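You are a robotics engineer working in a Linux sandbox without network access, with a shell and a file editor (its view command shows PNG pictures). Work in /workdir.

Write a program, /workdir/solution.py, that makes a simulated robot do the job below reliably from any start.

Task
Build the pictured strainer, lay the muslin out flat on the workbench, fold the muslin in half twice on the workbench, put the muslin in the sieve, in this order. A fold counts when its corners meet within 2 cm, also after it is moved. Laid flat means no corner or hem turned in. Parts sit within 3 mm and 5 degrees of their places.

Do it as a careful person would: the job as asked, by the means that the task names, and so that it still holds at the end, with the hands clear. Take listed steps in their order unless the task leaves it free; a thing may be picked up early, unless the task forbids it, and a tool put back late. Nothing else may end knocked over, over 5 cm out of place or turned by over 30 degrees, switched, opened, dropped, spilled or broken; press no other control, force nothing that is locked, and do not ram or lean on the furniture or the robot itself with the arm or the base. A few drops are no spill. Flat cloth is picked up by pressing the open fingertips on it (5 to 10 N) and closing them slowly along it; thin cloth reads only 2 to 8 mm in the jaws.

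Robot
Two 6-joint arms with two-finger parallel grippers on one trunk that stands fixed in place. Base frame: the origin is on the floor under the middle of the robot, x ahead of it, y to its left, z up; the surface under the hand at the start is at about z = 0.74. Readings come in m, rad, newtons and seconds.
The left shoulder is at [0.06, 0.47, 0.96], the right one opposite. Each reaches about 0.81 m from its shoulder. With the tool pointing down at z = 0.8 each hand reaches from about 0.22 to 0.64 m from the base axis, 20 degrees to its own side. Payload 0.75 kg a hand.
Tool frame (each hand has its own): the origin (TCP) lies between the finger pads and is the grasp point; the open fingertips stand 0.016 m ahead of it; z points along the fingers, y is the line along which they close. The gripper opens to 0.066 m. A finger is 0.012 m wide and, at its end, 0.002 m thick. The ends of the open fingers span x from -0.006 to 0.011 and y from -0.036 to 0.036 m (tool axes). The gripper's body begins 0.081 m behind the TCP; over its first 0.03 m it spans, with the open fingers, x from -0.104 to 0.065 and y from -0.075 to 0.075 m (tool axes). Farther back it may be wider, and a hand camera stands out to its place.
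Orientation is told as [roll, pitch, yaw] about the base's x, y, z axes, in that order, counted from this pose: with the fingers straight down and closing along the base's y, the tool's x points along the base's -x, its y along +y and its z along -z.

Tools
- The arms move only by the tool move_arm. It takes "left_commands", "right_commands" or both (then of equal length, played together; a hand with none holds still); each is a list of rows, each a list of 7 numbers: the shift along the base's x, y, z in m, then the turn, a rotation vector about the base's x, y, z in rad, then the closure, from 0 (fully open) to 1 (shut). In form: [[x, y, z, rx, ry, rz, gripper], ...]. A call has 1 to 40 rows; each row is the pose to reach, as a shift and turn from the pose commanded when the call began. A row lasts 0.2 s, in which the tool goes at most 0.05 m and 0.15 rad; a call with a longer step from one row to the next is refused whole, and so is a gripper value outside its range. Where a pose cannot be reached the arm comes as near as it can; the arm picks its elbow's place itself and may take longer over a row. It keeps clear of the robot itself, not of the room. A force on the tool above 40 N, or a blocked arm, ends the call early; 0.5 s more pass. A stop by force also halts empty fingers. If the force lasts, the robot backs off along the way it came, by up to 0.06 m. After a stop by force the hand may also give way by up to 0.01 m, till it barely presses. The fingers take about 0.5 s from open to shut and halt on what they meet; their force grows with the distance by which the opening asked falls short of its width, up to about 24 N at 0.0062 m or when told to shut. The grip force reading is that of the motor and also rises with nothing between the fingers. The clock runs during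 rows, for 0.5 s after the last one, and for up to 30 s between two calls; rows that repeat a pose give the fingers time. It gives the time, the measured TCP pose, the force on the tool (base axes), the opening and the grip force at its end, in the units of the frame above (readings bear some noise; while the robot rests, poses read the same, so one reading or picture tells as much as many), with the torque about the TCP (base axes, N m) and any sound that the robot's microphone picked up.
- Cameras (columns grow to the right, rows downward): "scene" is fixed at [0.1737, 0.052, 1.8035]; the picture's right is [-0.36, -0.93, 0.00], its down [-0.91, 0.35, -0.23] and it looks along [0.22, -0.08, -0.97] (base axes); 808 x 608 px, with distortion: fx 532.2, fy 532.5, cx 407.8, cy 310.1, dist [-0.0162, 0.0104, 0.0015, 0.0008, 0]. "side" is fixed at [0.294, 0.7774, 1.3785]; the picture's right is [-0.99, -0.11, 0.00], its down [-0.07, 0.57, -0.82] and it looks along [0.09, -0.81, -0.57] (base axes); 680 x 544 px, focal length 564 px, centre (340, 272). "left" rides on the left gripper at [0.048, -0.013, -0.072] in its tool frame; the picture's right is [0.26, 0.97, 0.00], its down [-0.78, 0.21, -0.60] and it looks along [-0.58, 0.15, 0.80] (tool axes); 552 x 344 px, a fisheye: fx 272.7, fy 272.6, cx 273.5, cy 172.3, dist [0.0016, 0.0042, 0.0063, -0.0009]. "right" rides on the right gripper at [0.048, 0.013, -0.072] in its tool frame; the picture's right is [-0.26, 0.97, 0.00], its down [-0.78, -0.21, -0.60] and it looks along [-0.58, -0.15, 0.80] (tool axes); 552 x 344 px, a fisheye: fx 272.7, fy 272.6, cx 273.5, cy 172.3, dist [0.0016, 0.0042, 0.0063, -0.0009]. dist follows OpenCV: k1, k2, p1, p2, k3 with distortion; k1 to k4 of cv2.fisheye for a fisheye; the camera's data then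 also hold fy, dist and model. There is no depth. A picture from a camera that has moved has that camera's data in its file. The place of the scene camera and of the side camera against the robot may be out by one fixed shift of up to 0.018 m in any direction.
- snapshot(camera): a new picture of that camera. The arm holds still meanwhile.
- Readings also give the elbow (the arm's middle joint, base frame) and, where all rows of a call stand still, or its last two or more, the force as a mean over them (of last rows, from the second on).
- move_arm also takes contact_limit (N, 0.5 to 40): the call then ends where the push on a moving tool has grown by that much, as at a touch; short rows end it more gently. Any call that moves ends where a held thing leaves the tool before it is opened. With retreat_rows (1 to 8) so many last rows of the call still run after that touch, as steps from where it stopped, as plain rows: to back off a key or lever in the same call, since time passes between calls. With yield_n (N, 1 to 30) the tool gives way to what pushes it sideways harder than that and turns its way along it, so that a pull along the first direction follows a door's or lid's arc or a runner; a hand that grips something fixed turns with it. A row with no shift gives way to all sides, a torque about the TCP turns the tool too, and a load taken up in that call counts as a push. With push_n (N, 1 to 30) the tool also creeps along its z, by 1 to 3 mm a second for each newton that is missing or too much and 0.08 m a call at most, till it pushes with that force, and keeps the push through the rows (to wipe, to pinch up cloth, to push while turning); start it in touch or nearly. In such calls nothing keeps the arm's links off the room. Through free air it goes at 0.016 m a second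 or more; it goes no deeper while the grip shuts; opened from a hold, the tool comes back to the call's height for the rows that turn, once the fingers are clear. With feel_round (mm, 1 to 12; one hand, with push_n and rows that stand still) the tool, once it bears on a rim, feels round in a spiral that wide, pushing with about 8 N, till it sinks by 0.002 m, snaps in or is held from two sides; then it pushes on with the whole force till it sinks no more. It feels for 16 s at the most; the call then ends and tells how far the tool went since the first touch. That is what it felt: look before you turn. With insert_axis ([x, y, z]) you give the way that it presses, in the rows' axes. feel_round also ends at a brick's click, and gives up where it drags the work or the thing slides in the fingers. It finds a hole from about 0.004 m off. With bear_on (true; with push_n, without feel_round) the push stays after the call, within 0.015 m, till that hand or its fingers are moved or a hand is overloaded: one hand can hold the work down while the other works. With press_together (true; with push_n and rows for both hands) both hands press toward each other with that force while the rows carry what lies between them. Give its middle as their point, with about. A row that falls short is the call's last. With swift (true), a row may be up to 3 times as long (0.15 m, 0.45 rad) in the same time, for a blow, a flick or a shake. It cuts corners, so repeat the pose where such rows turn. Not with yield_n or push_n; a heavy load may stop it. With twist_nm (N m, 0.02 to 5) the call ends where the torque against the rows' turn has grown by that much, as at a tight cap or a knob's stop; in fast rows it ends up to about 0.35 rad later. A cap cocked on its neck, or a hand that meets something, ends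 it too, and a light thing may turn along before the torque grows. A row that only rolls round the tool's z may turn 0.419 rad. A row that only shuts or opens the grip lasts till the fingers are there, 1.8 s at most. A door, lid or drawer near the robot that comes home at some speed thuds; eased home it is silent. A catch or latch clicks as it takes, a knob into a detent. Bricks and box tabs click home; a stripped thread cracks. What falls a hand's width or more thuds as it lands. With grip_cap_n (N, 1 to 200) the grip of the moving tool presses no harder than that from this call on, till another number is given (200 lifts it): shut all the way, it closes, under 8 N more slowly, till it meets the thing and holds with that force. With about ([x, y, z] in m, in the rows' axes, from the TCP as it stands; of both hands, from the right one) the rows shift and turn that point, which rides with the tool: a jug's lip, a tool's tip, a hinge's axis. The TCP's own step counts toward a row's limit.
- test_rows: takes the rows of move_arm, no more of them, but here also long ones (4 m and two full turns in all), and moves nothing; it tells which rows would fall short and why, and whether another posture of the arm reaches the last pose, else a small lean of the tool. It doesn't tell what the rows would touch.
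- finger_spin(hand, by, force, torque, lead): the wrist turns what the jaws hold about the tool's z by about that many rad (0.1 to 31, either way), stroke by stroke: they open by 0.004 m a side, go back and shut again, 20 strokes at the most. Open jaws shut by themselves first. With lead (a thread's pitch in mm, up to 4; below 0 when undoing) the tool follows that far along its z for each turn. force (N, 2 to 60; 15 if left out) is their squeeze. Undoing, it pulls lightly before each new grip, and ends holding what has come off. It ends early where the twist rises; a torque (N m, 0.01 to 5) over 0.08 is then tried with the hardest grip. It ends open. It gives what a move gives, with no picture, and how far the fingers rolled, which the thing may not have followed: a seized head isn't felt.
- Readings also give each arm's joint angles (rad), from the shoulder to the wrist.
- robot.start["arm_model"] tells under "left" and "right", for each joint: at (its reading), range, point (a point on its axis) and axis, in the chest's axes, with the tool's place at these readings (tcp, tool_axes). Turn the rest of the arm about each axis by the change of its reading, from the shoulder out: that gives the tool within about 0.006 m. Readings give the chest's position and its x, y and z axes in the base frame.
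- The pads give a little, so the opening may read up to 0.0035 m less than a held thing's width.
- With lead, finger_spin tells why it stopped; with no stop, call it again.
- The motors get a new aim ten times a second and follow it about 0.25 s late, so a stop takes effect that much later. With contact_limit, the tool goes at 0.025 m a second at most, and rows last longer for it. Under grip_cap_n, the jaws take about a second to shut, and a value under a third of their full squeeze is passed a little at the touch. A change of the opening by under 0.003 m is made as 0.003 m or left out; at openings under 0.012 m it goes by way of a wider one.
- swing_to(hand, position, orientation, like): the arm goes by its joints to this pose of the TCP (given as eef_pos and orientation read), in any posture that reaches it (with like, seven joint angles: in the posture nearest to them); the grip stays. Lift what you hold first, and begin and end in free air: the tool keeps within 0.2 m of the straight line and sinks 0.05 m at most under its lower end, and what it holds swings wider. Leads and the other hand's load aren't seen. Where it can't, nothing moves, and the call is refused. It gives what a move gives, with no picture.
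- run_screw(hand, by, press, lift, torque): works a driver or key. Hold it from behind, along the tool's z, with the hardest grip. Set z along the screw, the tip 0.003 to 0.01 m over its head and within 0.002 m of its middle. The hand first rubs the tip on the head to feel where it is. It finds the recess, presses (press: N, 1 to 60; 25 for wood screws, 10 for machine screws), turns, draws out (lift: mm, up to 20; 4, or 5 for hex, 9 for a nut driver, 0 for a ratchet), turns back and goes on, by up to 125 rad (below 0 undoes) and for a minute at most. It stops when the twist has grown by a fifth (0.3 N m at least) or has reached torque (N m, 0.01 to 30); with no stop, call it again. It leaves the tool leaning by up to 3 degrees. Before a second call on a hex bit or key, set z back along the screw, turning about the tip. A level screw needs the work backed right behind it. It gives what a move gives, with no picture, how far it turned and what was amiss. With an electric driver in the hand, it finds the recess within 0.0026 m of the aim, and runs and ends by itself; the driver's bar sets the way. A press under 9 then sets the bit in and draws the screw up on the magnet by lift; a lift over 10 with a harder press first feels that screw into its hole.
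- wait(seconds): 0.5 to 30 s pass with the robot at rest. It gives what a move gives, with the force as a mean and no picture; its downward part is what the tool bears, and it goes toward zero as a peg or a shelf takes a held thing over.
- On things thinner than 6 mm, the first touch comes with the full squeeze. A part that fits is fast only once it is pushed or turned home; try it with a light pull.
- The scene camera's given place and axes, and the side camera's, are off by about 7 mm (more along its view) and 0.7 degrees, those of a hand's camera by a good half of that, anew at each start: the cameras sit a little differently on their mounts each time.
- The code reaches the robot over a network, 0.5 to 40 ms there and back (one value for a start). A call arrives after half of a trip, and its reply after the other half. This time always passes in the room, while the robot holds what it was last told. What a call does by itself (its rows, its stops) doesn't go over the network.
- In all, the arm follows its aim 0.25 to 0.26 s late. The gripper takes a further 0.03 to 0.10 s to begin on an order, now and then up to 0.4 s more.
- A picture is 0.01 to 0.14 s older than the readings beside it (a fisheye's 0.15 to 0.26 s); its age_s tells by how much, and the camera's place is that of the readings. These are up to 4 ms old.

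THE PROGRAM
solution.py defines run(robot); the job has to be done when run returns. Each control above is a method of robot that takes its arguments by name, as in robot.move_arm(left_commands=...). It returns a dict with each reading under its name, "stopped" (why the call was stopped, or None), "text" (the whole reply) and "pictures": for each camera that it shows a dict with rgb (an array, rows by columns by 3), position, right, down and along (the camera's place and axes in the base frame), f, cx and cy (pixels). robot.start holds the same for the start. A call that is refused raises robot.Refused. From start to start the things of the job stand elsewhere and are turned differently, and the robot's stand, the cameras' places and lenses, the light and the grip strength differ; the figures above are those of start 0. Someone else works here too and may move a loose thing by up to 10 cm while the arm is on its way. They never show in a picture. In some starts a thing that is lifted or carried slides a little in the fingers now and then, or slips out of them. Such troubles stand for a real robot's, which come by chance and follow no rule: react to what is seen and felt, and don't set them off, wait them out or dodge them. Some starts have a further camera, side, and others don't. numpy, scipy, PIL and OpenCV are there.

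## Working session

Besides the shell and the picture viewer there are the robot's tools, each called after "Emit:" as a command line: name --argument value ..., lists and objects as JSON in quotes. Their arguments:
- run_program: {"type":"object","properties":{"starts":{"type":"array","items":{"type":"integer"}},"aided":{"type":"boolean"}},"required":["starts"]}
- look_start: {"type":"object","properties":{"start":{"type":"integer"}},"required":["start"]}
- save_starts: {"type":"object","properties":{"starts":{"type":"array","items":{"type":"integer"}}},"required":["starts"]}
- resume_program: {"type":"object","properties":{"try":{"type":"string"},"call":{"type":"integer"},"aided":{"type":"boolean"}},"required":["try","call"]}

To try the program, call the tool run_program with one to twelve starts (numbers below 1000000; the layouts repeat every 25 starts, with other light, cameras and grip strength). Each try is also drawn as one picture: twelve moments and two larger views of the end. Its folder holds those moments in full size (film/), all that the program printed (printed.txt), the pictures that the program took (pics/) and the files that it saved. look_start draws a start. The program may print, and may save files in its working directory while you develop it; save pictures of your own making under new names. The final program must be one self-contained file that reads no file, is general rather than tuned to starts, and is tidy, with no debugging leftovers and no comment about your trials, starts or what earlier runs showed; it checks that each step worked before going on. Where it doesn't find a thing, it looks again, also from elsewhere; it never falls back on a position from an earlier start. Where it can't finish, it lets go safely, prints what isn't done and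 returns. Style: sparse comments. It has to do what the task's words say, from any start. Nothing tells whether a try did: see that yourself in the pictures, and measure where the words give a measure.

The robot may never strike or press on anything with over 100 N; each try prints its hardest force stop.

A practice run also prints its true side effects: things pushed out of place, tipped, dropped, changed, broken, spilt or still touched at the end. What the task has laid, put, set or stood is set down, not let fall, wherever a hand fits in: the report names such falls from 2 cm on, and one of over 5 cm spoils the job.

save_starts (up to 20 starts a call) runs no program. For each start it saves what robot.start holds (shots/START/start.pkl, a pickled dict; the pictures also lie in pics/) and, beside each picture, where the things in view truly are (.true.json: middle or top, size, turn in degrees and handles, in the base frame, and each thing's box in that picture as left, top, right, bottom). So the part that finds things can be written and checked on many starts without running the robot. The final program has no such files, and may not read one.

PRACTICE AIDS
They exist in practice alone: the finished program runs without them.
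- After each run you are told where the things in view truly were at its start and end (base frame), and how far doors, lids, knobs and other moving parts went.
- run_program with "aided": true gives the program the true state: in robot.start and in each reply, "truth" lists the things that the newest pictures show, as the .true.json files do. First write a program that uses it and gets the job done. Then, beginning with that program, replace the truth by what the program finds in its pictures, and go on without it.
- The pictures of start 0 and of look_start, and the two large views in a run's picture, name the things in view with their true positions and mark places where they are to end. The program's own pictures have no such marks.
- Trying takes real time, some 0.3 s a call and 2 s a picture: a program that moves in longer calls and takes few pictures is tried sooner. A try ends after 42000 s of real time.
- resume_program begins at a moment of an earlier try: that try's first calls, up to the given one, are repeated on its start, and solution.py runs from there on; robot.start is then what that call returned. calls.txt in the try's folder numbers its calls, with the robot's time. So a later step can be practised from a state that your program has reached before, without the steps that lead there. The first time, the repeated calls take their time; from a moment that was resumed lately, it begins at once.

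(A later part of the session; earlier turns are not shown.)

```bash
cd /workdir && cat src/fold.py | head -620
```

```text
class Slip(Exception):
    pass


class Pinch:
    """Where the fingertips press, counted from the hem inward; how much lower the outer one stands; the force; the inner one's share of the closing."""

    def __init__(self, outer, inner, lower, force=7.0, share=0.0):
        self.inner, self.gap, self.rock, self.force, self.share = inner, inner - outer, -lower / (inner - outer), force, share


AT_HEM = [Pinch(-0.006, 0.024, 0.0006), Pinch(-0.007, 0.028, 0.0013), Pinch(-0.009, 0.038, 0.002)]
TOP_LAYER = [Pinch(0.01, depth, 0.0, 7.0, 0.5) for depth in (0.038, 0.044, 0.054)]
BOTH_LAYERS = [Pinch(-0.004, depth, 0.0003, 12.0) for depth in (0.034, 0.042)]
GYRATION = 0.146
WIPES = [Pinch(depth - 0.064, depth, -0.004, 5.0) for depth in (0.108, 0.08, 0.058)]


class Grip:
    """How a hand pinched the cloth: where, its lean, and its closing line's skew to the normal of the held edge."""

    def __init__(self, arm, T, p, e, normal):
        (yaw, tilt), bearing = yaw_and_tilt(T), arm.bearing(p)
        self.p, self.e, self.normal = p, e, normal
        self.skew = wrap(heading(e) - heading(normal))
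        self.yaw, self.lean, self.rock = bearing + wrap(yaw - bearing) - self.skew, tilt @ toward(yaw), tilt @ toward(yaw + np.pi / 2)

    def face(self, normal):
        self.yaw, self.normal = self.yaw + wrap(heading(normal) - heading(self.normal)), normal

    def attitude(self, way=None):
        """Yaw and tilt that leave the cloth untwisted while it hangs, or while it runs from the fingers along a way."""
        if way is None:
            return self.yaw, self.lean * toward(self.yaw) + np.clip(self.skew, -1.2, 1.2) * turned(self.normal, np.pi / 2)
        skew = self.skew * np.sign(way @ self.normal)
        self.e = turned(way, np.clip(skew, -0.5, 0.5))
        return self.yaw + skew, turned(np.array([self.lean, self.rock]), self.yaw + skew)


class Scoop:
    """A hand slanting along the bench's edge, so that its lower finger can dip beside it and pass under a jutting corner.

    The wrist may be nearly straight in this stance, so its joints are held still."""
    BITE, DROOP, STACK, ASKEW = 0.026, 0.009, 0.015, 0.35
    FINGER = np.array([[x * (0.0065 + 0.42 * back), y * (0.002 + 0.28 * back), -back] for x in (-1, 1) for y in (0, 1) for back in np.arange(0, 0.06, 0.002)])

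    def __init__(self, arm, place, ahead, yaw, slant, roll):
        R = spin(2, yaw) @ spin(1, roll) @ rot([-slant, 0, 0]) @ DOWN
        self.arm, self.R, self.dip = arm, spin(2, heading(ahead)) @ R, min(-GAPE * R[2, 1] - self.STACK, self.DROOP - self.BITE * R[2, 2])
        finger, bite = self.FINGER @ R.T, (self.DROOP - self.dip) / R[2, 2]
        self.out, self.under = finger[finger[:, 2] < self.dip, 0].max() + 0.002, 0.012 + self.dip * R[1, 2] / R[2, 2]
        self.jut = 0.032 + 0.6 * max(self.out - 0.015, 0)
        self.q = arm.ik(self.placed(self.R, place - self.out * ahead, -self.dip))
        self.cost = 0.3 * self.out + 0.6 * max(self.out - 0.015, 0) - bite + 0.01 * (roll + abs(yaw - 0.6) - slant)
        self.angles = np.round([yaw, slant, roll], 2)

    @staticmethod
    def placed(R, xy, height, opening=GAPE):
        return frame(R, at(xy, BENCH + height) - R @ [0, opening / 2, TIP])

    def pose(self, xy, height, opening=GAPE, eased=0.0):
        """The hand's pose with its lower fingertip at a place; as eased goes to 1 the wrist goes over into a well bent posture."""
        q = self.q.copy()
        roll, pitch = np.interp(eased, [0, 0.3, 1], [q[3], q[3], 0]), np.interp(eased, [0, 0.3, 1], [q[4], max(q[4], 0.25), 0.5])
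        q[3:] = roll, pitch, q[3] + q[5] - roll
        for _ in range(10):
            q[:3] = (q + self.arm.ik(self.placed(self.arm.fk(q)[:3, :3], xy, height, opening)))[:3] / 2
        return self.arm.fk(q)

    def way_out(self, start, end, opening=GAPE):
        return [self.pose(p[:2], p[2], opening, t) for p, t in zip(np.linspace(start, end, 11), np.linspace(0, 1, 11))]


class Bench:
    """The free part of the bench: finds the muslin on it, and pinches, leads, drags and smooths it."""
    NEAR, FAR, EDGE, END = -0.232, 0.17, -0.12, -0.55
    BRINK = -0.241

    def __init__(self, job):
        self.job, self.rig = job, job.rig
        self.left, self.right = job.rig.arms
        self.bench = job.board @ inv(BOARD_FROM_STAND)
        self.ahead, self.leftward = self.bench[:2, 0], self.bench[:2, 1]
        self.plan = Plan(self.bench[:2, 3] + [-0.34, -0.66], self.bench[:2, 3] + [0.28, -0.02], 0.001)
        u, w = self.local(self.plan.grid()).transpose(2, 0, 1)
        self.zone = (u > self.NEAR) & (u < self.FAR) & (w < self.EDGE) & (w > self.END)
        self.hands = Hands(self.rig, self.obstacles())
        self.home, self.grips = self.choose_home(), {}

    def world(self, uw):
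        return apply(self.bench, at(uw, 0.0))[..., :2]

    def local(self, xy):
        return apply(inv(self.bench), at(xy, 0.0))[..., :2]

    def strainer(self):
        tall = SEAT - BOARD + SIEVE_TALL
        points = [square(SIEVE, z, STEP, n=16).points for z in (tall, tall - 0.024, tall - 0.048, 0.02)]
        points += [[[a * 0.1, b * 0.1, z] for a, b in CORNERS for z in np.arange(0.03, 0.11, 0.015)]]
        return apply(self.job.stand, np.vstack(points))

    def obstacles(self):
        around = [np.linspace([self.NEAR, self.END, 0.045], [self.FAR, self.END, 0.045], 30), np.linspace([-0.18, -0.06, 0.012], [-0.18, 0.18, 0.012], 16)]
        around += [np.linspace([self.FAR + 0.02 + 0.3 * z, self.END, z], [self.FAR + 0.02 + 0.3 * z, 0.1, z], 40) for z in (0.05, 0.12, 0.19, 0.26)]
        return np.vstack([self.strainer(), apply(self.bench, np.vstack(around))])

    def choose_home(self):
        """Where the muslin's near left corner is to lie, so that both hands get to their places and the scene camera sees all of it."""
        u, w = np.meshgrid(np.arange(self.NEAR + 0.016, -0.16, 0.004), np.arange(self.END + SIDE + 0.04, self.EDGE - 0.02, 0.004))
        A = self.world(np.stack([u, w], -1).reshape(-1, 2))
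        needs = (self.left, 0, 0.68), (self.left, SIDE * self.ahead, 0.775), (self.right, SIDE * self.ahead, 0.69)
        spare = np.min([reach - norm(A + d - arm.shoulder[:2]) for arm, d, reach in needs], 0)
        eye, top = self.rig.scene_pose[:3, 3], self.strainer()
        shadow = self.local(eye + (top - eye) * (BENCH - eye[2]) / (top - eye)[:, 2:])[:, 1].min()
        return A[np.argmax(np.minimum(spare, 0) - 0.1 * norm(A - self.world([-0.19, -0.18])) - np.maximum(0.25 - A[:, 0], 0)
                           - 0.3 * np.clip(w.ravel() + 0.015 - shadow, 0, 0.03))]

    def follow_strainer(self):
        sieve, seen = find_sieve(self.rig.look(None, 'strainer'), SEAT)
        print('strainer', round(seen, 2), mm(self.local(sieve[:2, 3])), round(np.degrees(flat(sieve)[2] - flat(self.bench)[2])))
        if seen > 0.4:
            self.job.stand = level(flat(sieve), BOARD)
            self.hands.obstacles = self.obstacles()

    def make_room(self):
        """Pushes the strainer a little back on its board, by the socket of its near right leg, if the left hand has to lean past it."""
        arm, stand = self.right, self.job.stand
        way = unit(stand[:3, 0] + stand[:3, 1])
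        length = min((0.048 - self.local(stand[:2, 3])[0]) / (way[:2] @ self.ahead), 0.1)
        if length > 0.015 and norm(self.home + 0.15 * self.ahead - self.left.shoulder[:2]) > 0.685:
            socket = apply(stand, [-SOCKET, -SOCKET, 0.02]) - 0.0135 * way
            path = [arm.hold(socket + d * way + z * UP, lean=lean) for d, z, lean in ((-0.06, 0.22, 0.3), (-0.04, 0.12, 0.97), (-0.02, 0.03, 0.97), (-0.012, 0, 0.97))]
            self.rig.go(arm, *path, grip=1 - 0.02 / GAPE)
            self.rig.go(arm, arm.hold(socket + length * way, lean=0.97), step=0.006, gain=0)
            self.rig.go(arm, *path[::-1], self.job.rest(arm))
            self.follow_strainer()
            self.home = self.choose_home()

    def silhouette(self, view, height):
        clear = creamy(view) * (1 - cover(view, self.strainer()))
        mask = largest((self.plan.draw(view, BENCH + height, clear) > 0.5) & self.zone)
        bare = self.plan.draw(view, BENCH + height, green(view))
        return Patch(self.plan, mask, np.maximum(bare, ~self.zone)) if mask is not None and mask.sum() > 2000 else None

    def see(self, tag='', height=0.003):
        """The muslin from the scene camera, or from the right hand's if something hides a part of it."""
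        patch = self.silhouette(self.rig.look(None, tag), height)
        if patch is None or np.sum(~patch.free) > 30:
            middle = self.home + SIDE / 2 * (self.ahead - self.leftward)
            self.rig.go(self.right, peer(self.right, at(middle - 0.1 * toward(self.right.bearing(middle)), BENCH + 0.47), at(middle, BENCH)), step=0.048, grip=0.0)
            patch = self.silhouette(self.rig.look(self.right, 'overview'), height) or patch
        if patch is None:
            raise Failure('the muslin is not on the free part of the bench')
        return patch

    def close_up(self, arm, xy, tag='above'):
        view, plan = self.rig.look(arm, tag), Plan(xy - 0.06, xy + 0.06, 0.0005)
        cloth, bare = (plan.draw(view, BENCH + 0.002, layer * (1 - fingers(view))) for layer in (creamy(view), green(view)))
        mask = largest((cloth > 0.5) & (self.local(plan.grid())[..., 0] > self.BRINK + 0.004))
        return Patch(plan, mask, bare) if mask is not None and mask.sum() > 400 else None

    @staticmethod
    def cleared(view, places):
        """Whether no cloth is left on a grid of places."""
        pixels = view.project(at(places, BENCH + 0.002))
        print('  left behind', round(sample(creamy(view), pixels).mean(), 2), round(sample(green(view), pixels).mean(), 2))
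        return sample(creamy(view) - green(view), pixels).mean() < 0.1

    def wish(self, arm, xy, height, yaw=None, lean=0.25, **options):
        """Fingertips over a place, leaning a little away from the other hand."""
        yaw = arm.bearing(xy) if yaw is None else yaw
        return Wish(at(xy, BENCH + height), yaw, lean * np.cos(yaw - self.facing(arm, xy)) * toward(yaw), **options)

    def facing(self, arm, xy):
        return heading(toward(arm.bearing(xy)) - 0.5 * arm.side * self.leftward)

    def visit(self, poses, height=0.07, **options):
        """Takes empty hands to poses, over the top of whatever is in the way."""
        routes = {}
        for arm, T in poses.items():
            a, b = arm.tip, tip_of(T)
            path = self.local(a + np.linspace(0, 1, 20)[:, None] * (b - a))
            z = BENCH + (0.22 if np.any((path[:, 1] > -0.15) & (path[:, 0] > -0.2)) else height) * (norm((b - a)[:2]) > 0.06)
            routes[arm] = [at(a, max(a[2], z)), at(b, max(b[2], z))], T
        return self.hands.travel(routes, 0.048, **options)

    def withdraw(self, *arms):
        spots = {self.left: self.world([-0.25, 0.11]), self.right: self.world([-0.15, -0.58])}
        poses = self.hands.stances({arm: self.wish(arm, spots[arm], 0.25) for arm in arms or self.rig.arms})
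        self.visit(poses, 0.1, grip=0.2)
        for arm, T in poses.items():
            if not arm.synced:
                self.rig.swing(arm, T)

    def aim(self, T, corner, depth):
        """T shifted to where the inner finger is to press near a corner, and the closing line into the cloth."""
        e = T[:2, 1] * np.sign(T[:2, 1] @ corner.inward + 1e-9)
        return shifted(T, at(corner.p + depth * unit(corner.inward + e) - tip_of(T)[:2], 0.0)), at(e, 0.0)

    def grasps(self, corners, how):
        def work(T, corner):
            T, e = self.aim(T, corner, depth)
            return [shifted(rocked(T, e, how.rock), -d * e) for d in (how.gap / 2, how.share * how.gap)]

        wishes, depth = {}, how.inner
        for arm, c in corners.items():
            turn = np.clip(c.slant, -0.7, 0.7)
            p, facing = c.p + 0.7 * depth * turned(c.inward, turn / 2), self.facing(arm, c.p)
            yaw = facing + wrap(heading(c.inward) + turn - np.pi / 2 - facing, np.pi)
            wishes[arm] = self.wish(arm, p, 0, yaw, 0.0, level=True, turns=(-1.05 - turn, 1.05 - turn), flip=True, work=lambda T, c=c: work(T, c))
        return {arm: self.aim(T, corners[arm], depth) for arm, T in self.hands.stances(wishes, True).items()}

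    def can_pinch(self, corners, how=AT_HEM[0]):
        try:
            return bool(self.grasps(corners, how))
        except Failure:
            return False

    def stroke(self, grasps, how, gaps, lift):
        """Presses the fingertips down while they shut or open through these gaps, one of them staying where it is."""
        gaps = np.r_[[gaps[0]] * 2, gaps, [gaps[-1]] * 3]
        poses = {arm: [shifted(rocked(T, e, how.rock), (g / 2 + how.share * (how.gap - g)) * (how.rock * UP - e)) for g in gaps] for arm, (T, e) in grasps.items()}
        self.rig.move({arm: [shifted(way[0], z * UP) for z in (0.02, 0.005)] for arm, way in poses.items()}, 0.02, grip=1 - gaps[0] / GAPE)
        push = np.r_[0, 0.5, np.ones(len(gaps) - 3), 0.3][:, None] * -how.force * UP
        self.rig.play(poses, {arm: 1 - gaps / GAPE for arm in poses}, {arm: push for arm in poses}, dogged=True)
        self.rig.move({arm: [shifted(way[-1], lift * UP)] for arm, way in poses.items()}, 0.014, dogged=True, gain=0)

    def pinch(self, corners, how, box):
        """Finds each corner again from close by and pinches it; gives the corners as found."""
        grasps, found = self.grasps(corners, how), {}
        self.visit({arm: shifted(T, 0.03 * UP - 0.02 * at(T[:2, 2], 0.0) - 0.7 * how.inner * e) for arm, (T, e) in grasps.items()}, grip=0.2)
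        for arm, corner in corners.items():
            near = self.close_up(arm, corner.p + 0.02 * corner.inward)
            found[arm] = near.confirm(corner, 0.012 if corner.turn == np.pi / 2 else 0.006) if near else corner
            T, e = grasps[arm] = self.aim(grasps[arm][0], found[arm], how.inner)
            offset = near.align(box, 0.012)[0] - box[0] if near and box is not None else 0
            self.grips[arm] = Grip(arm, T, tip_of(T)[:2] - offset, e[:2], turned(corner.inward, corner.slant))
        self.stroke(grasps, how, np.linspace(how.gap, 0, 7), 0.016)
        dev_pinch(self, grasps, how)
        return found

    @staticmethod
    def holds(arm, least=0.0006):
        return arm.grip == 1 and arm.width > least

    def take(self, corners, ways, box=None):
        for how in ways:
            if self.can_pinch(corners, how):
                corners = {arm: c for arm, c in self.pinch(corners, how, box).items() if not self.holds(arm, 0.00115)}
                if not corners:
                    return
                self.release(*corners)
        raise Slip

    def release(self, *arms):
        """Opens the hands away from the cloth, so that its tips fall outward."""
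        plans = {}
        for arm in arms:
            outward, slant = at(unit(arm.pose[:2, 1]), 0.0) * -np.sign(arm.pose[:2, 1] @ self.grips[arm].e), abs(arm.pose[2, 1])
< truncated lines 262-385 >
... * first.inward, self.home + 0.012 * (self.ahead - self.leftward)], 0.013)
            self.withdraw(self.right)

    def shove(self, middle, area, shift, turn, lead):
        """Slides and turns the cloth, pressing so far beside its middle that it follows as one piece; gives where points go."""
        def moved(p, t=1.0):
            return middle + t * turned(shift, (t - 1) * turn / 2) + turned(p - middle, t * turn)

        aside = GYRATION * area * turn / (norm(shift) + 1e-6)
        start = middle + turned(np.array([lead, -aside]), heading(shift) - turn / 2)
        self.slide([moved(start, t) for t in np.linspace(0, 1, 2 + int(abs(turn) / 0.2))], np.clip(np.sqrt(area) - 2 * abs(aside) - 0.05, 0.02, 0.064), turn + 1e-6)
        return moved

    @property
    def berth(self):
        return self.home + max(self.NEAR + 0.024 - self.local(self.home)[0], 0.004) * self.ahead

    def way_home(self, patch, box, anchor):
        """The shift of the cloth's middle and the turn that square it up, with a point of it at home."""
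        turn = wrap(heading(self.ahead - self.leftward) - heading(box[2] - box[0]))
        goal = self.berth - max(self.local(self.berth + turned(patch.rim - anchor, turn))[:, 1].max() + 0.008 - self.EDGE, 0) * self.leftward
        return goal + turned(patch.middle - anchor, turn) - patch.middle, turn

    def bring_home(self, patch, box):
        """Slides and turns the cloth till the box's first corner is at home; gives its new silhouette and box."""
        for _ in range(7):
            shift, turn = self.way_home(patch, box, patch.tips(box)[0].p)
            if norm(shift) < 0.01 and abs(turn) < 0.06:
                break
            step = turn / np.ceil(abs(turn) / 0.9 + 1e-6)
            least = GYRATION * np.sqrt(patch.area) * abs(step) / 0.37
            shifts = max(norm(shift) * (step == turn), least) * toward(heading(shift) + np.arange(24) * np.pi / 12).T
            u, w = self.local(patch.middle + shifts[:, None] + turned(patch.rim[::5] - patch.middle, step)).T
            crowding = np.maximum([w - self.EDGE, self.END - w, u - self.FAR, self.BRINK - 0.085 - u], 0).max((0, 1))
            self.shove(patch.middle, patch.area, shifts[np.argmin(norm(shifts - shift) + 4 * crowding)], step, 0.06 - 0.03 * abs(step))
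            self.withdraw(self.right)
            patch = self.see('moved')
            box = patch.square(turned(unit(box[0] - box[2]), step))
            print('  moved', round(patch.area / SIDE ** 2, 2), mm(self.local(box[0]) - self.local(self.home)), round(np.degrees(self.way_home(patch, box, box[0])[1])))
        return patch, box

    def iron(self, patch, box, depth):
        """Lets so much of the cloth hang over the bench's edge and draws it home by its far hem; that undoes tucks and pleats."""
        normal = unit((box[2:] - box[:2]).mean(0))
        hem, (shift, turn) = patch.tip(box[2:].mean(0), -normal).p, self.way_home(patch, box, box[0])
        length = np.percentile((hem - patch.rim) @ normal, 85)
        end = patch.middle + shift + turned(hem - 0.035 * normal - patch.middle, turn)
        first = shift + (self.BRINK + min(SIDE - 0.045, max(length - 0.025, SIDE - 0.075)) - 0.035 - self.local(end)[0]) * self.ahead
        start = hem - 0.035 * normal
        if norm(first) > 0.015:
            start = self.shove(patch.middle, patch.area, first, np.clip(turn, *np.array([-7, 7]) * norm(first)), 0.03)(start)
        out = min(self.BRINK + max(length - depth, 0.085) - 0.035, self.local(start)[0])
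        self.slide([start, *self.world([[u, self.local(end)[1]] for u in (out, out, self.local(self.berth)[0] + SIDE - 0.035)])])

    def edge_from_home(self, patch, box, hand):
        """The corners at the ends of the near or of the left side, if the hands can pinch them."""
        tips = patch.tips(box)
        corners = self.pair(tips[0], tips[hand], hand)
        return corners if self.local(np.array([tips[0].p, tips[hand].p]))[:, 0].min() > self.NEAR + 0.004 and self.can_pinch(corners) else None

    def flatten(self, first=(1, AT_HEM)):
        """Works on the muslin until it lies flat; gives its near corners and its box."""
        spreads = itertools.chain([first], itertools.cycle([(-1, TOP_LAYER), (-1, TOP_LAYER), (0, TOP_LAYER), (1, AT_HEM)]))
        tried, last, limit = set(), np.inf, 0.011
        for _ in range(60):
            patch = self.see('state')
            box, share = patch.square(self.leftward - self.ahead), patch.area / SIDE ** 2
            faults = np.maximum(patch.flaws(box) - 0.005, [patch.bluntness(tip) for tip in patch.tips(box)])
            dev_state(self, patch, box, faults)
            near, smooth = faults[:2].max(), share > 0.9 and faults.max() < limit
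            corners = smooth and self.edge_from_home(patch, box, 1)
            if corners:
                return corners, box
            if 0.02 < near < last - 0.008:
                tried &= {'turn'}
            last, limit = near, min(limit + 0.001 * (faults.max() < 0.025), 0.018)
            try:
                if smooth and 'home' not in tried:
                    tried.add('home')
                    self.bring_home(patch, box)
                elif share > 0.8 and np.sum(self.local(patch.rim)[:, 0] < self.NEAR + 0.002) > 25:
                    print('  pull')
                    self.shove(patch.middle, patch.area, 0.05 * self.ahead, 0.0, 0.07)
                elif share > 0.58 and near > 0.009 and 'iron' not in tried:
                    tried.add('iron')
                    print('  iron')
                    self.iron(patch, box, min(0.05 + 1.6 * near, 0.12))
                elif share < 0.64:
                    tried = set()
                    self.spread(*next(spreads))
                elif near > limit + 0.002 and 'wipe' not in tried:
                    tried.add('wipe')
                    for tip, fault in zip(patch.tips(box), faults[:2]):
                        if fault > limit + 0.002:
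                            print('  wipe')
                            self.wipe(tip, WIPES[1 + int(fault < 0.03):])
                elif faults[2:].max() > limit and 'turn' not in tried:
                    tried = {'turn'}
                    print('  turn')
                    self.bring_home(patch, np.roll(box, 1 if faults[3] > faults[2] else -1, 0))
                else:
                    tried = set()
                    self.relay(patch, box, faults)
            except Slip:
                print('  SLIP')
            self.put_down()
        raise Failure('the muslin does not lie flat')

    def relay(self, patch, box, faults):
        """Lays the cloth out anew by its best side, which is first turned to be the near or the left one."""
        first, hand = min(itertools.product((0, 1, -1), (1, -1)), key=lambda way: faults[way[0]] + faults[sum(way)] + 0.012 * abs(way[0]))
        print('  relay', first, 'A' if hand > 0 else 'B')
        corners = not first and self.edge_from_home(patch, box, hand) or self.edge_from_home(*self.bring_home(patch, np.roll(box, -first, 0)), hand)
        if not corners:
            return self.spread(1, AT_HEM)
        self.take_edge(corners)
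        self.lay()

    def lay_half(self, runs, width):
        """Drapes the cloth until its lower half lies square and smooth on the bench; gives the corners of that half."""
        goal = self.berth + np.array([[0, 0], [width, 0], [width, 0.1], [0, 0.1]]) @ [-self.leftward, self.ahead]
        heights = SIDE - np.array([0.022, 0.016])
        for k in range(5):
            self.drape({arm: at(self.home - runs[arm] * self.leftward, h) for arm, h in zip(self.rig.arms, heights)})
            patch = self.silhouette(self.rig.look(None, 'half'), 0.003)
            if patch is None:
                raise Slip
            hem = patch.align(goal, 0.04, 0.04, (3, 0, 1))
            tips = [patch.confirm(Corner(p, unit(self.ahead - arm.side * self.leftward)), 0.03) for arm, p in zip(self.rig.arms, hem)]
            flaws = patch.flaws(hem + [[0], [0], [0.1], [0.1]] * unit(hem[3] - hem[0]), 0.07)[:2]
            leads = ([tip.p for tip in tips] - goal[:2]) @ self.ahead
            dev_half(self, tips, flaws, leads)
            if max(flaws.max(), np.ptp(leads), -leads.min(), self.local(tips[0].p)[1] - self.EDGE + 0.017) < 0.014 + 0.002 * k:
                break
            heights -= np.clip(0.6 * leads, -0.02, 0.02)
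        return dict(zip(self.rig.arms, tips)), unit(hem[[1, 3]] - hem[0])

    def first_fold(self, corners, box):
        """Lifts the near edge, lays the lower half of the cloth down and sets the held corners on its corners."""
        self.take_edge(corners, box)
        runs, width = {arm: (grip.p - box[0]) @ unit(box[1] - box[0]) for arm, grip in self.grips.items()}, norm(box[1] - box[0])
        tips, axes = self.lay_half(runs, width)
        insets = {self.left: [runs[self.left] / 2 + 0.004, 0.015] @ axes, self.right: [(runs[self.right] - width) / 2 + 0.001, 0.018] @ axes}
        for d, h, reach in (0.036, 0.036, 0.025), (0.014, 0.01, 0.02), (0, 0, 0):
            self.draw({arm: at(tip.p + insets[arm], 0.012) for arm, tip in tips.items()}, axes[1], [(d, h)], axes[1], 0.01 + 0.4 * d)
            for arm, tip in tips.items() if reach else ():
                near = self.close_up(arm, tip.p + 0.02 * tip.inward, 'land')
                tips[arm] = near.confirm(tip, reach) if near else tip
                print('  land', tips[arm] is not tip and mm((tips[arm].p - tip.p) @ self.bench[:2, :2]))
        dev_held(self)
        self.release(self.left, self.right)
        dev_tips(self, 'raw1')
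        self.withdraw()

    def folded(self, width):
        """The cloth's silhouette and box, if it lies folded to this width."""
        patch = self.see('folded', 0.005)
        box = patch.quad(self.leftward - self.ahead)
        misfit = norm(np.roll(box, -1, 0) - box) - [width, SIDE / 2] * 2
        print('  folded', mm(misfit), mm(patch.flaws(box)), mm([patch.bluntness(tip) for tip in patch.tips(box)]))
        if np.abs(misfit).max() > 0.025:
            raise Slip
        return patch, box

    def second_fold(self):
        """Lays the right end of the strip over on its left end."""
        arm = self.right
        for ways in (BOTH_LAYERS, BOTH_LAYERS[1:], BOTH_LAYERS[1:]):
            patch, box = self.folded(SIDE)
            along, normal = unit(box[1] - box[0]), turned(unit(box[2] - box[1]), np.pi / 2)
            self.take({arm: patch.tip(box[1] + 0.064 * unit(box[2] - box[1]), normal)}, ways, box)
            p = self.grips[arm].p
            self.draw({arm: at(p, 0.0)}, -along, [(0.05, 0.048), (0.1, 0.042), (0.135, 0.032)], along, 0.015)
            view = self.rig.look(None, 'half')
            if self.cleared(view, box[1] + np.mgrid[0.01:0.04:0.002, 0.005:0.08:0.002].T @ unit(box[[0, 2]] - box[1])):
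                break
            self.draw({arm: at(p, 0.0)}, -along, [(0.1, 0.042), (0.05, 0.048), (0, 0.012)], along, 0.015)
            self.put_down()
        else:
            raise Slip
        spot = ((box[1] - p) @ along + 0.009) * along + cross(along, p - box[1]) * unit(box[3] - box[0])
        seen, stub = self.silhouette(view, 0.003), box[[0, 0, 3, 3]] + [[0], [0.1], [0.1], [0]] * along
        stub = seen.align(stub, 0.025, 0.04, (2, 3, 0)) if seen else stub
        print('  stub', mm(self.local(stub[0]) - self.local(box[0])))
        for d, h in (0.04, 0.016), (0.012, 0.014), (0, 0.012), (0, 0):
            self.draw({arm: at(stub[0] + spot, 0.02)}, along, [(d, h)], along, 0.01 + 0.4 * d)
            near = h and self.close_up(arm, stub[0] + spot, 'land')
            stub = near.align(stub, 0.015) if near else stub
        dev_tips(self, 'held2')
        self.release(arm)
        dev_tips(self, 'raw2')
        self.smooth_packet(stub[[0, 0, 3, 3]] + [[0], [SIDE / 2], [SIDE / 2], [0]] * unit(stub[1] - stub[0]))

    def smooth_packet(self, box):
        """Strokes the upper half out to its two loose corners; one that is flipped back shows by its shadow."""
        for k in range(4):
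            self.withdraw(self.right)
            view = self.rig.look(None, 'packet')
            patch = self.silhouette(view, 0.005)
            box = patch.align(box, 0.02, 0.05) if patch else box
            along, away = axes = unit(box[[1, 3]] - box[0])
            places = box[0] + np.mgrid[0:SIDE / 2:0.001, 0:SIDE / 2:0.001].T @ axes
            light = ndimage.gaussian_filter(sample(np.float32(view.rgb).mean(-1), view.project(at(places, BENCH + 0.006))), 1.5)
            shade = (light < 0.92 * ndimage.grey_closing(light, 21))[:, 22:110]
            near, far = shade[16:60].sum() > 300, shade[70:122].sum() > 350
            print('  shade', shade[16:60].sum(), shade[70:122].sum(), '#', view.number)
            if k == 3 or (k and not near and not far):
                break
            if far:
                self.wipe(Corner(box[3], turned(-away, 0.55)), WIPES)
            if near or not k:
                self.wipe(Corner(box[0] + 0.008 * away, turned(along, 0.45)), WIPES[0 if k else 1:])

    def wipe(self, corner, strokes):
        """Pins the cloth with one finger and strokes it toward a corner with the other."""
        for how in [how for how in strokes if self.can_pinch({self.right: corner}, how)]:
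            grasps = self.grasps({self.right: corner}, how)
            self.visit({arm: shifted(T, 0.045 * UP) for arm, (T, e) in grasps.items()}, grip=0.8)
            self.stroke(grasps, how, np.linspace(0.013, how.gap, 7), 0.045)

    def plan_scoop(self, w):
        """The best way to scoop under a hem that crosses the bench's edge at w."""
        arm, angles = self.left, np.mgrid[0.1:0.91:0.1, 0.52:0.95:0.07, 0:0.65:0.08].reshape(3, -1).T
        scoops = sorted((Scoop(arm, self.world([self.BRINK, w - 0.01]), self.ahead, *a) for a in angles), key=lambda scoop: scoop.cost)
        for spare, scoop in itertools.product((0.003, -0.002, -0.007), scoops):
            outer, inner = self.world([[self.BRINK - scoop.out - spare, w + d] for d in (0.016, -scoop.under)])
            poses = scoop.way_out(*self.lookout(w))[::-1]
            poses += [scoop.pose(outer, -scoop.dip), scoop.pose(inner, -scoop.dip), scoop.pose(inner - 0.01 * self.leftward, 0.006, 0)]
            body = np.vstack([apply(T, HAND_CORNERS[16:]) for T in poses[-3:]])
            if (body[:, 0].min() > 0.11 and np.all((body[:, 2] > BENCH + 0.011) | (self.local(body)[:, 0] < self.BRINK - 0.012))
                    and np.all(scoop.q - arm.errors > LOW + 0.05) and scoop.q[3] + scoop.q[5] < 0
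                    and min(gap_to(T, self.hands.obstacles) for T in poses) > 0.002 and dev_count() and self.rig.allows(arm, poses)):
                print('  stance', spare, scoop.angles, mm([scoop.out, scoop.dip, scoop.under]), scoop.q[3:].round(2), DEV.pop('count', 0))
                return scoop
        raise Failure('there is no room to pick the folded muslin up')
```

```bash
cd /workdir && sed -n 258,388p src/fold.py; sed -n 620,742p src/fold.py
```

```text
        """Opens the hands away from the cloth, so that its tips fall outward."""
        plans = {}
        for arm in arms:
            outward, slant = at(unit(arm.pose[:2, 1]), 0.0) * -np.sign(arm.pose[:2, 1] @ self.grips[arm].e), abs(arm.pose[2, 1])
            track = np.array([(4, 0), (8, 0), (8, 0), (12, 10), (15, 40)]) + slant * np.array([(0, 5), (0, 10), (15, 12), (20, 0), (20, 0)])
            plans[arm] = [shifted(arm.pose, d * outward + z * UP) for d, z in track / 1000]
        self.rig.play(plans, {arm: [1 - 0.024 / GAPE] * 5 for arm in arms}, gain=0, dogged=True)

    def slide(self, places, gap=0.064, turn=0.0):
        """Presses the right hand's fingertips on the cloth and slides it over the bench through some places, turning evenly on the way."""
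        arm, start = self.right, places[0]
        steps = np.vstack([start] + [np.linspace(a, b, int(norm(b - a) / 0.013) + 2) for a, b in zip(places, places[1:])] + [places[-1]] * 2)
        moves = np.diff(steps, axis=0, prepend=[start])
        turns = turn * np.cumsum(norm(moves)) / (norm(moves).sum() + 1e-6)

        def way(T):
            return [level([*p, a]) @ level([*-start, 0]) @ T for p, a in zip(steps, turns)]

        T = self.hands.stances({arm: self.wish(arm, start, 0.001, heading(self.ahead) + 0.3 - turn, 0.0, level=True, turns=(-0.6, 1.2), work=lambda T: way(T)[::-2])})[arm]
        self.visit({arm: shifted(T, 0.04 * UP)}, grip=1 - gap / GAPE)
        self.rig.go(arm, shifted(T, 0.002 * UP), step=0.015)
        self.rig.play({arm: way(T)}, forces={arm: [-2 * UP, *at(150 * moves[1:-1], -5.0), -UP]}, dogged=True)
        if turn:
            self.rig.play({arm: [shifted(way(T)[-1], at(np.clip(places[-1] - arm.tip[:2], -0.01, 0.01), 0.0))] * 2}, forces={arm: [-4 * UP, -UP]}, dogged=True)
        print('  slide', len(places), mm(self.local(places[-1]) - self.local(start)), round(np.degrees(turn)), 'miss', mm(self.local(arm.tip[:2]) - self.local(places[-1])))
        self.rig.go(arm, shifted(way(T)[-1], 0.04 * UP), step=0.015, dogged=True, gain=0)

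    def lead(self, tracks, way=None, step=0.035, **options):
        """Leads hands that hold cloth through places over the bench; at the end the cloth hangs, or runs along a way."""
        ends = self.hands.stances({arm: Wish(track[-1] + BENCH * UP, *self.grips[arm].attitude(way)) for arm, track in tracks.items()})
        paths = self.hands.route({arm: ([p + BENCH * UP for p in track[:-1]], ends[arm]) for arm, track in tracks.items()})
        strainer = self.strainer()
        room = min(gap_to(between(A, B, t), strainer) for arm, path in paths.items() for A, B in zip([arm.pose, *path], path) for t in (0.33, 0.67, 1))
        if room < 0:
            print('  ROOM', mm(room))
        if room < -0.008 or self.rig.move(paths, step, **options)['stopped'] or not all(map(self.holds, tracks)):
            raise Slip

    def draw(self, starts, along, track, way=None, step=0.03):
        """Leads hands from their starts through steps along a direction and up."""
        self.lead({arm: [p + at(d * along, h) for d, h in track] for arm, p in starts.items()}, way, step)

    def hoist(self, places):
        """Lifts the held cloth to hang from some places, and lets it come to rest."""
        self.lead({arm: [at(arm.tip, max(arm.tip[2] - BENCH, 0.03)), at(0.6 * arm.tip + 0.4 * p, 0.7 * p[2]), p] for arm, p in places.items()}, rest=4)

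    def put_down(self):
        """Draws whatever still hangs from a hand out over the bench toward home, and lets go."""
        arms, diagonal = [arm for arm in self.rig.arms if self.holds(arm)], unit(self.ahead - self.leftward)
        if any(arm.tip[2] > BENCH + 0.045 for arm in arms):
            arm, other = arms[-1], self.rig.other(arms[-1])
            self.rig.jaws({other: 0.04})
            self.withdraw(other)
            track = [arm.tip + 0.05 * UP] + [at(self.home + d * diagonal, BENCH + h) for d, h in ((0.24, 0.37), (0.24, 0.3), (0.04, 0.04))]
            self.hands.travel({arm: (track, self.hands.stances({arm: self.wish(arm, self.home + 0.022 * diagonal, 0.015)})[arm])}, 0.035)
            arms = [arm]
        if arms:
            self.release(*arms)
        self.withdraw()


class Folder(Bench):
    def pair(self, first, second, hand):
        """Corners for the left and the right hand; hand is 1 if the cloth lies to the left of the edge between them."""
        return {self.left: first.slanted(hand * np.pi / 4), self.right: second.slanted(-hand * np.pi / 4)}

    def take_edge(self, corners, box=None, ways=AT_HEM):
        self.take(corners, ways, box)
        for grip in self.grips.values():
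            grip.face(np.sign(corners[self.left].slant) * self.ahead)

    def stretch(self):
        """Draws the hanging cloth taut, moving the right hand out until it trails its command; gives the span to keep."""
        arm, start = self.right, self.right.pose
        room = min(self.local(arm.tip)[1] - self.END - 0.03, 0.36 - norm(self.left.tip - arm.tip))
        for d in np.arange(0.02, room, 0.02):
            self.rig.go(arm, shifted(start, at(-d * self.leftward, 0.0)), step=0.014, gain=0)
            lag = d + (arm.pose - start)[:2, 3] @ self.leftward
            DEV.setdefault('lags', []).append(int(mm(lag)))
            if not all(map(self.holds, self.rig.arms)):
                raise Slip
            if lag > 0.006:
                break
        print('  stretch', DEV.pop('lags', ''), mm(norm(self.left.tip - arm.tip)))
        return norm(self.left.tip - arm.tip) - 0.004

    def lay(self):
        """Hangs the cloth from both hands and draws it out over the bench toward the robot."""
        first, length = at(self.home + 0.02 * self.ahead - 0.012 * self.leftward, 0.0), SIDE - 0.018
        far = max([length] + [d for d in length + np.arange(0, 0.07, 0.005) if norm(first[:2] + d * self.ahead - self.left.shoulder[:2]) < 0.8
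                              and self.local(first)[0] + d < self.FAR - 0.03])
        top, across = first + at(far * self.ahead, length + 0.025), at(-self.leftward, 0.0)
        self.hoist({self.left: top, self.right: top + np.clip(norm(self.left.tip - self.right.tip), 0.19, 0.21) * across})
        span, short = self.stretch(), at(self.left.tip - top, 0.0)
        dev_hang(self)
        track = first + np.array([short + at((far - 0.01) * self.ahead, length), at(0.025 * self.ahead, 0.024), 0.012 * UP])
        self.lead({self.left: track, self.right: track + span * across}, self.ahead, 0.03)

    def drape(self, places):
        """Draws the lower half of the cloth up over the bench's edge; from these places it would hang down to home."""
        out = self.NEAR - 0.024 - self.local(self.home)[0]
        self.hoist({arm: p + at(out * self.ahead, 0.025) for arm, p in places.items()})
        track = [(out, -0.06), (0.05, -0.075), (0.11, -0.09), (SIDE / 2 + 0.012, -0.095), (SIDE / 2 + 0.004, 0.01 - SIDE / 2)]
        self.draw(places, self.ahead, track, None, 0.025)

    def spread(self, hand, ways):
        """Lays a heap out by two corners. Whichever corner hung lowest lies furthest away afterwards, and is next to the one at home."""
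        print('  spread', hand)
        for attempt in range(4):
            patch = self.see('heap', 0.01)
            corners = patch.corners()
            first = max(corners, key=lambda c: c.p @ (0.5 * self.leftward - 0.85 * self.ahead) + 0.012 * c.turn)
            seconds = sorted(corners, key=lambda c: c.p @ (self.leftward if hand > 0 else -self.ahead) - 0.004 * c.turn)
            if not hand:
                self.take({self.right: seconds[0]}, ways)
                self.rig.go(self.right, shifted(self.right.pose, 0.06 * UP))
                break
            for second in seconds[:3 if attempt > 1 and norm(first.p - self.home) < 0.035 else 1]:
                if self.can_pinch(self.pair(first, second, hand), ways[0]):
                    self.take_edge(self.pair(first, second, hand), None, ways)
                    return self.lay()
            shift = self.home - first.p + 0.02 * first.inward
            shift -= max(self.local(patch.rim + shift)[:, 1].max() + 0.004 - self.EDGE, 0) * self.leftward
            if not attempt and norm(shift) > 0.03:
                start = patch.middle + (0.1 * patch.area / SIDE ** 2 - 0.01) * unit(shift)
                self.slide([start, start + shift], 0.045)
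            else:
                self.slide([first.p + 0.022 * first.inward, self.home + 0.012 * (self.ahead - self.leftward)], 0.013)
            self.withdraw(self.right)

    def shove(self, middle, area, shift, turn, lead):

    def lookout(self, w):
        """Where the left hand sees the bench's edge at w from, and a place above that."""
        return at(self.world([self.BRINK - 0.006, w + 0.05]), 0.03), at(self.world([self.BRINK + 0.015, w + 0.03]), 0.1)

    def see_brink(self, w):
        """Where the left hand's camera has a hem that crosses the bench's edge near w."""
        view, (u, v) = self.rig.look(self.left, 'brink'), np.mgrid[0.002:0.008:0.0005, 0.03:-0.06:-0.0005]
        cloth = sample(np.float32(creamy(view)), view.project(at(self.world(np.stack([self.BRINK + u, w + v], -1)), BENCH + 0.001)))
        hem = np.argmax(np.cumsum(0.5 - cloth.mean(0)))
        print('  brink', mm(v[0, hem]), '#', view.number)
        return np.array([self.BRINK, w + v[0, hem]]) if 16 < hem < 110 else None

    def jut(self, box, goal):
        """Slides the packet till its loose corners jut over the bench's edge, pressing so far off its middle that they come to lead."""
        for _ in range(4):
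            turn = wrap(Scoop.ASKEW + heading(self.ahead - self.leftward) - heading(box[2] - box[0]))
            turn = np.clip(turn, *np.array([-8, 8]) * norm(goal - box[0]))
            moved = self.shove(box.mean(0), (SIDE / 2) ** 2, goal - turned(box[0] - box.mean(0), turn) - box.mean(0), turn, 0.015)
            self.withdraw(self.right)
            patch, box = self.silhouette(self.rig.look(None, 'jut'), 0.005), moved(box)
            for reach in (0.025, 0.01) if patch else ():
                box = patch.align(box, reach, 0.1, (1, 2, 3))
            dev_jut(self, box[0], goal, box)
            if np.all(np.abs(self.local(box[0]) - self.local(goal)) < [0.004, 0.01]):
                break
        return box

    def pick_up(self):
        w = min(self.local(self.home)[1], self.EDGE - 0.048)
        scoop = self.plan_scoop(w)
        for _ in range(3):
            patch, box = self.folded(SIDE / 2)
            box = self.jut(patch.align(box, 0.01, 0.1, (1, 2, 3)), self.world([self.BRINK - scoop.jut, w - scoop.jut * scoop.ASKEW]))
            way_out = scoop.way_out(*self.lookout(w))
            self.visit({self.left: way_out[-1]}, grip=0.0)
            self.rig.play({self.left: way_out[::-1]})
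            spot = self.see_brink(w)
            if spot is not None and self.scoop(scoop, spot, unit(box[2] - box[0])):
                return
            self.rig.play({self.left: way_out})
            self.withdraw(self.left)
            self.slide([box.mean(0) + d * self.ahead for d in (0.015, 0.085)])
            self.withdraw(self.right)
            dev_tips(self, 'back')
        raise Slip

    def scoop(self, scoop, spot, inward):
        """Takes the four loose corners by their faces, with one finger passing under them; lets go again unless it has them all."""
        arm, out, dip, under = self.left, scoop.out, scoop.dip, scoop.under
        track = [(out, -0.03, 0.015, GAPE)] + [(out, -0.012, h, GAPE) for h in (0.003, -0.012, -dip)]
        track += [(out - 0.005, d, -dip, GAPE) for d in np.linspace(-0.003, under, 3)]
        track += [(out - 0.005 * (1 - t), under + 0.01 * t, (dip + 0.009) * t - dip, GAPE - 0.034 * t) for t in np.linspace(0, 1, 6)]
        track += [(*track[-1][:3], gap) for gap in (0.026, 0.02, 0.013, 0.006, 0, 0, 0)]
        poses = [scoop.pose(self.world(spot - [u, d]), h, gap) for u, d, h, gap in track]
        self.rig.play({arm: poses[:7]}, gain=0, dogged=True)
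        dev_low(self, spot)
        self.rig.play({arm: poses[7:]}, {arm: [1 - row[3] / GAPE for row in track[7:]]}, gain=0, dogged=True)
        dev_scooped(self)
        self.grips[arm] = grip = Grip(arm, arm.pose, arm.tip[:2], -unit(arm.pose[:2, 1]), inward)
        lift = [scoop.pose(grip.p + t * t * 0.04 * inward, 0.009 + t * 0.041, 0.0) for t in (0.25, 0.5, 0.75, 1)]
        self.rig.play({arm: lift + lift[-1:]}, gain=0, dogged=True)
        if self.holds(arm) and self.cleared(self.rig.look(arm, 'lifted'), self.world(spot + np.mgrid[0.003:0.013:0.001, -0.035:-0.005:0.001].T)):
            self.rig.play({arm: scoop.way_out(at(grip.p + 0.04 * inward, 0.05), at(grip.p + 0.05 * inward, 0.13), 0.0)})
            return True
        self.rig.play({arm: lift[::-1] + poses[-1:]}, gain=0, dogged=True)
        self.rig.play({arm: [poses[k] for k in (12, 12, 11, 1, 0)]}, {arm: [0.3] * 5}, gain=0, dogged=True)
        return False

    def carry(self):
        """Lifts the packet by its loose corners and lays it in the sieve, with the hand slanting as it did when it took them."""
        arm, length, mesh = self.left, SIDE / np.sqrt(2) - 0.028, SEAT + MESH - BENCH
        way = unit(self.ahead - self.leftward)
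        way = max(unit(np.array(CORNERS) @ self.job.stand[:2, :2].T), key=lambda d: d @ way)
        self.draw({arm: at(arm.tip, 0.0)}, way, [(0.01, length), (0, mesh + length + 0.06)], None, 0.025)
        dev_tips(self, 'up')
        self.grips[arm].face(way)
        end = at(self.job.stand[:2, 3] - (length / 2 - 0.026) * way - 0.006 * turned(way, np.pi / 2) - 0.01 * self.leftward, mesh)
        self.draw({arm: end}, way, [(length + 0.012, length + 0.06), (length + 0.012, length + 0.02)])
        side(self.rig, 'hang')
        self.draw({arm: end}, way, [(length + 0.008, length), (length - 0.02, length - 0.012), (0.35 * length, 0.5 * length), (0.008, 0.035)], way, 0.02)
        e, down = at(-unit(arm.pose[:2, 1]), 0.0), end + (BENCH + 0.01) * UP - arm.tip
        T = shifted(rocked(arm.pose, e, np.arcsin(-arm.pose[2, 1]) - 0.6), down)
        self.rig.go(arm, T, step=0.012)
        self.rig.look(arm, 'laid')
        dev_tips(self, 'down')
        track = np.array([(0, 0), (0, 0), (10, 2), (22, 8), (32, 18), (36, 50)]) / 1000
        self.rig.play({arm: [shifted(T, h * UP - d * e - 0.01 * T[:3, 1]) for d, h in track]}, {arm: [1 - 0.02 / GAPE] * len(track)}, gain=0, dogged=True)

    def in_sieve(self):
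        """Whether the packet lies inside the sieve's rim, still folded."""
        view = self.rig.look(None, 'final')
        grid = np.mgrid[-0.13:0.13:0.001, -0.13:0.13:0.001].T
        mask = largest(sample(creamy(view), view.project(at(apply(self.job.stand, at(grid, 0.0)), SEAT + MESH + 0.01))) * (np.abs(grid).max(-1) < SIEVE) > 0.5)
        print('  in sieve', mask is not None and (round(mask.sum() * 4e-6 / SIDE ** 2, 2), np.sum(mask & (np.abs(grid).max(-1) > SIEVE - 0.002))))
        return mask is not None and 0.8 < mask.sum() * 4e-6 / SIDE ** 2 < 1.2 and np.sum(mask & (np.abs(grid).max(-1) > SIEVE - 0.002)) < 60

    def work(self):
        """Flattens, folds and stows the muslin, and begins again wherever it has come undone."""
        self.make_room()
        self.withdraw()
        first = 1, AT_HEM
        for _ in range(6):
            try:
                self.job.done = 1
                corners, box = self.flatten(first)
                self.job.done, first = 2, (1, TOP_LAYER)
                self.first_fold(corners, box)
                self.second_fold()
                dev_tips(self, 'fold2')
                self.job.done, first = 3, (0, TOP_LAYER)
                self.pick_up()
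                self.carry()
                self.withdraw()
                dev_tips(self, 'end')
                if self.in_sieve():
                    return
                raise Failure('the muslin does not lie folded in the sieve')
            except Slip as slip:
                failed(slip)
                self.put_down()
                self.follow_strainer()
        raise Failure('the muslin keeps coming undone')
```

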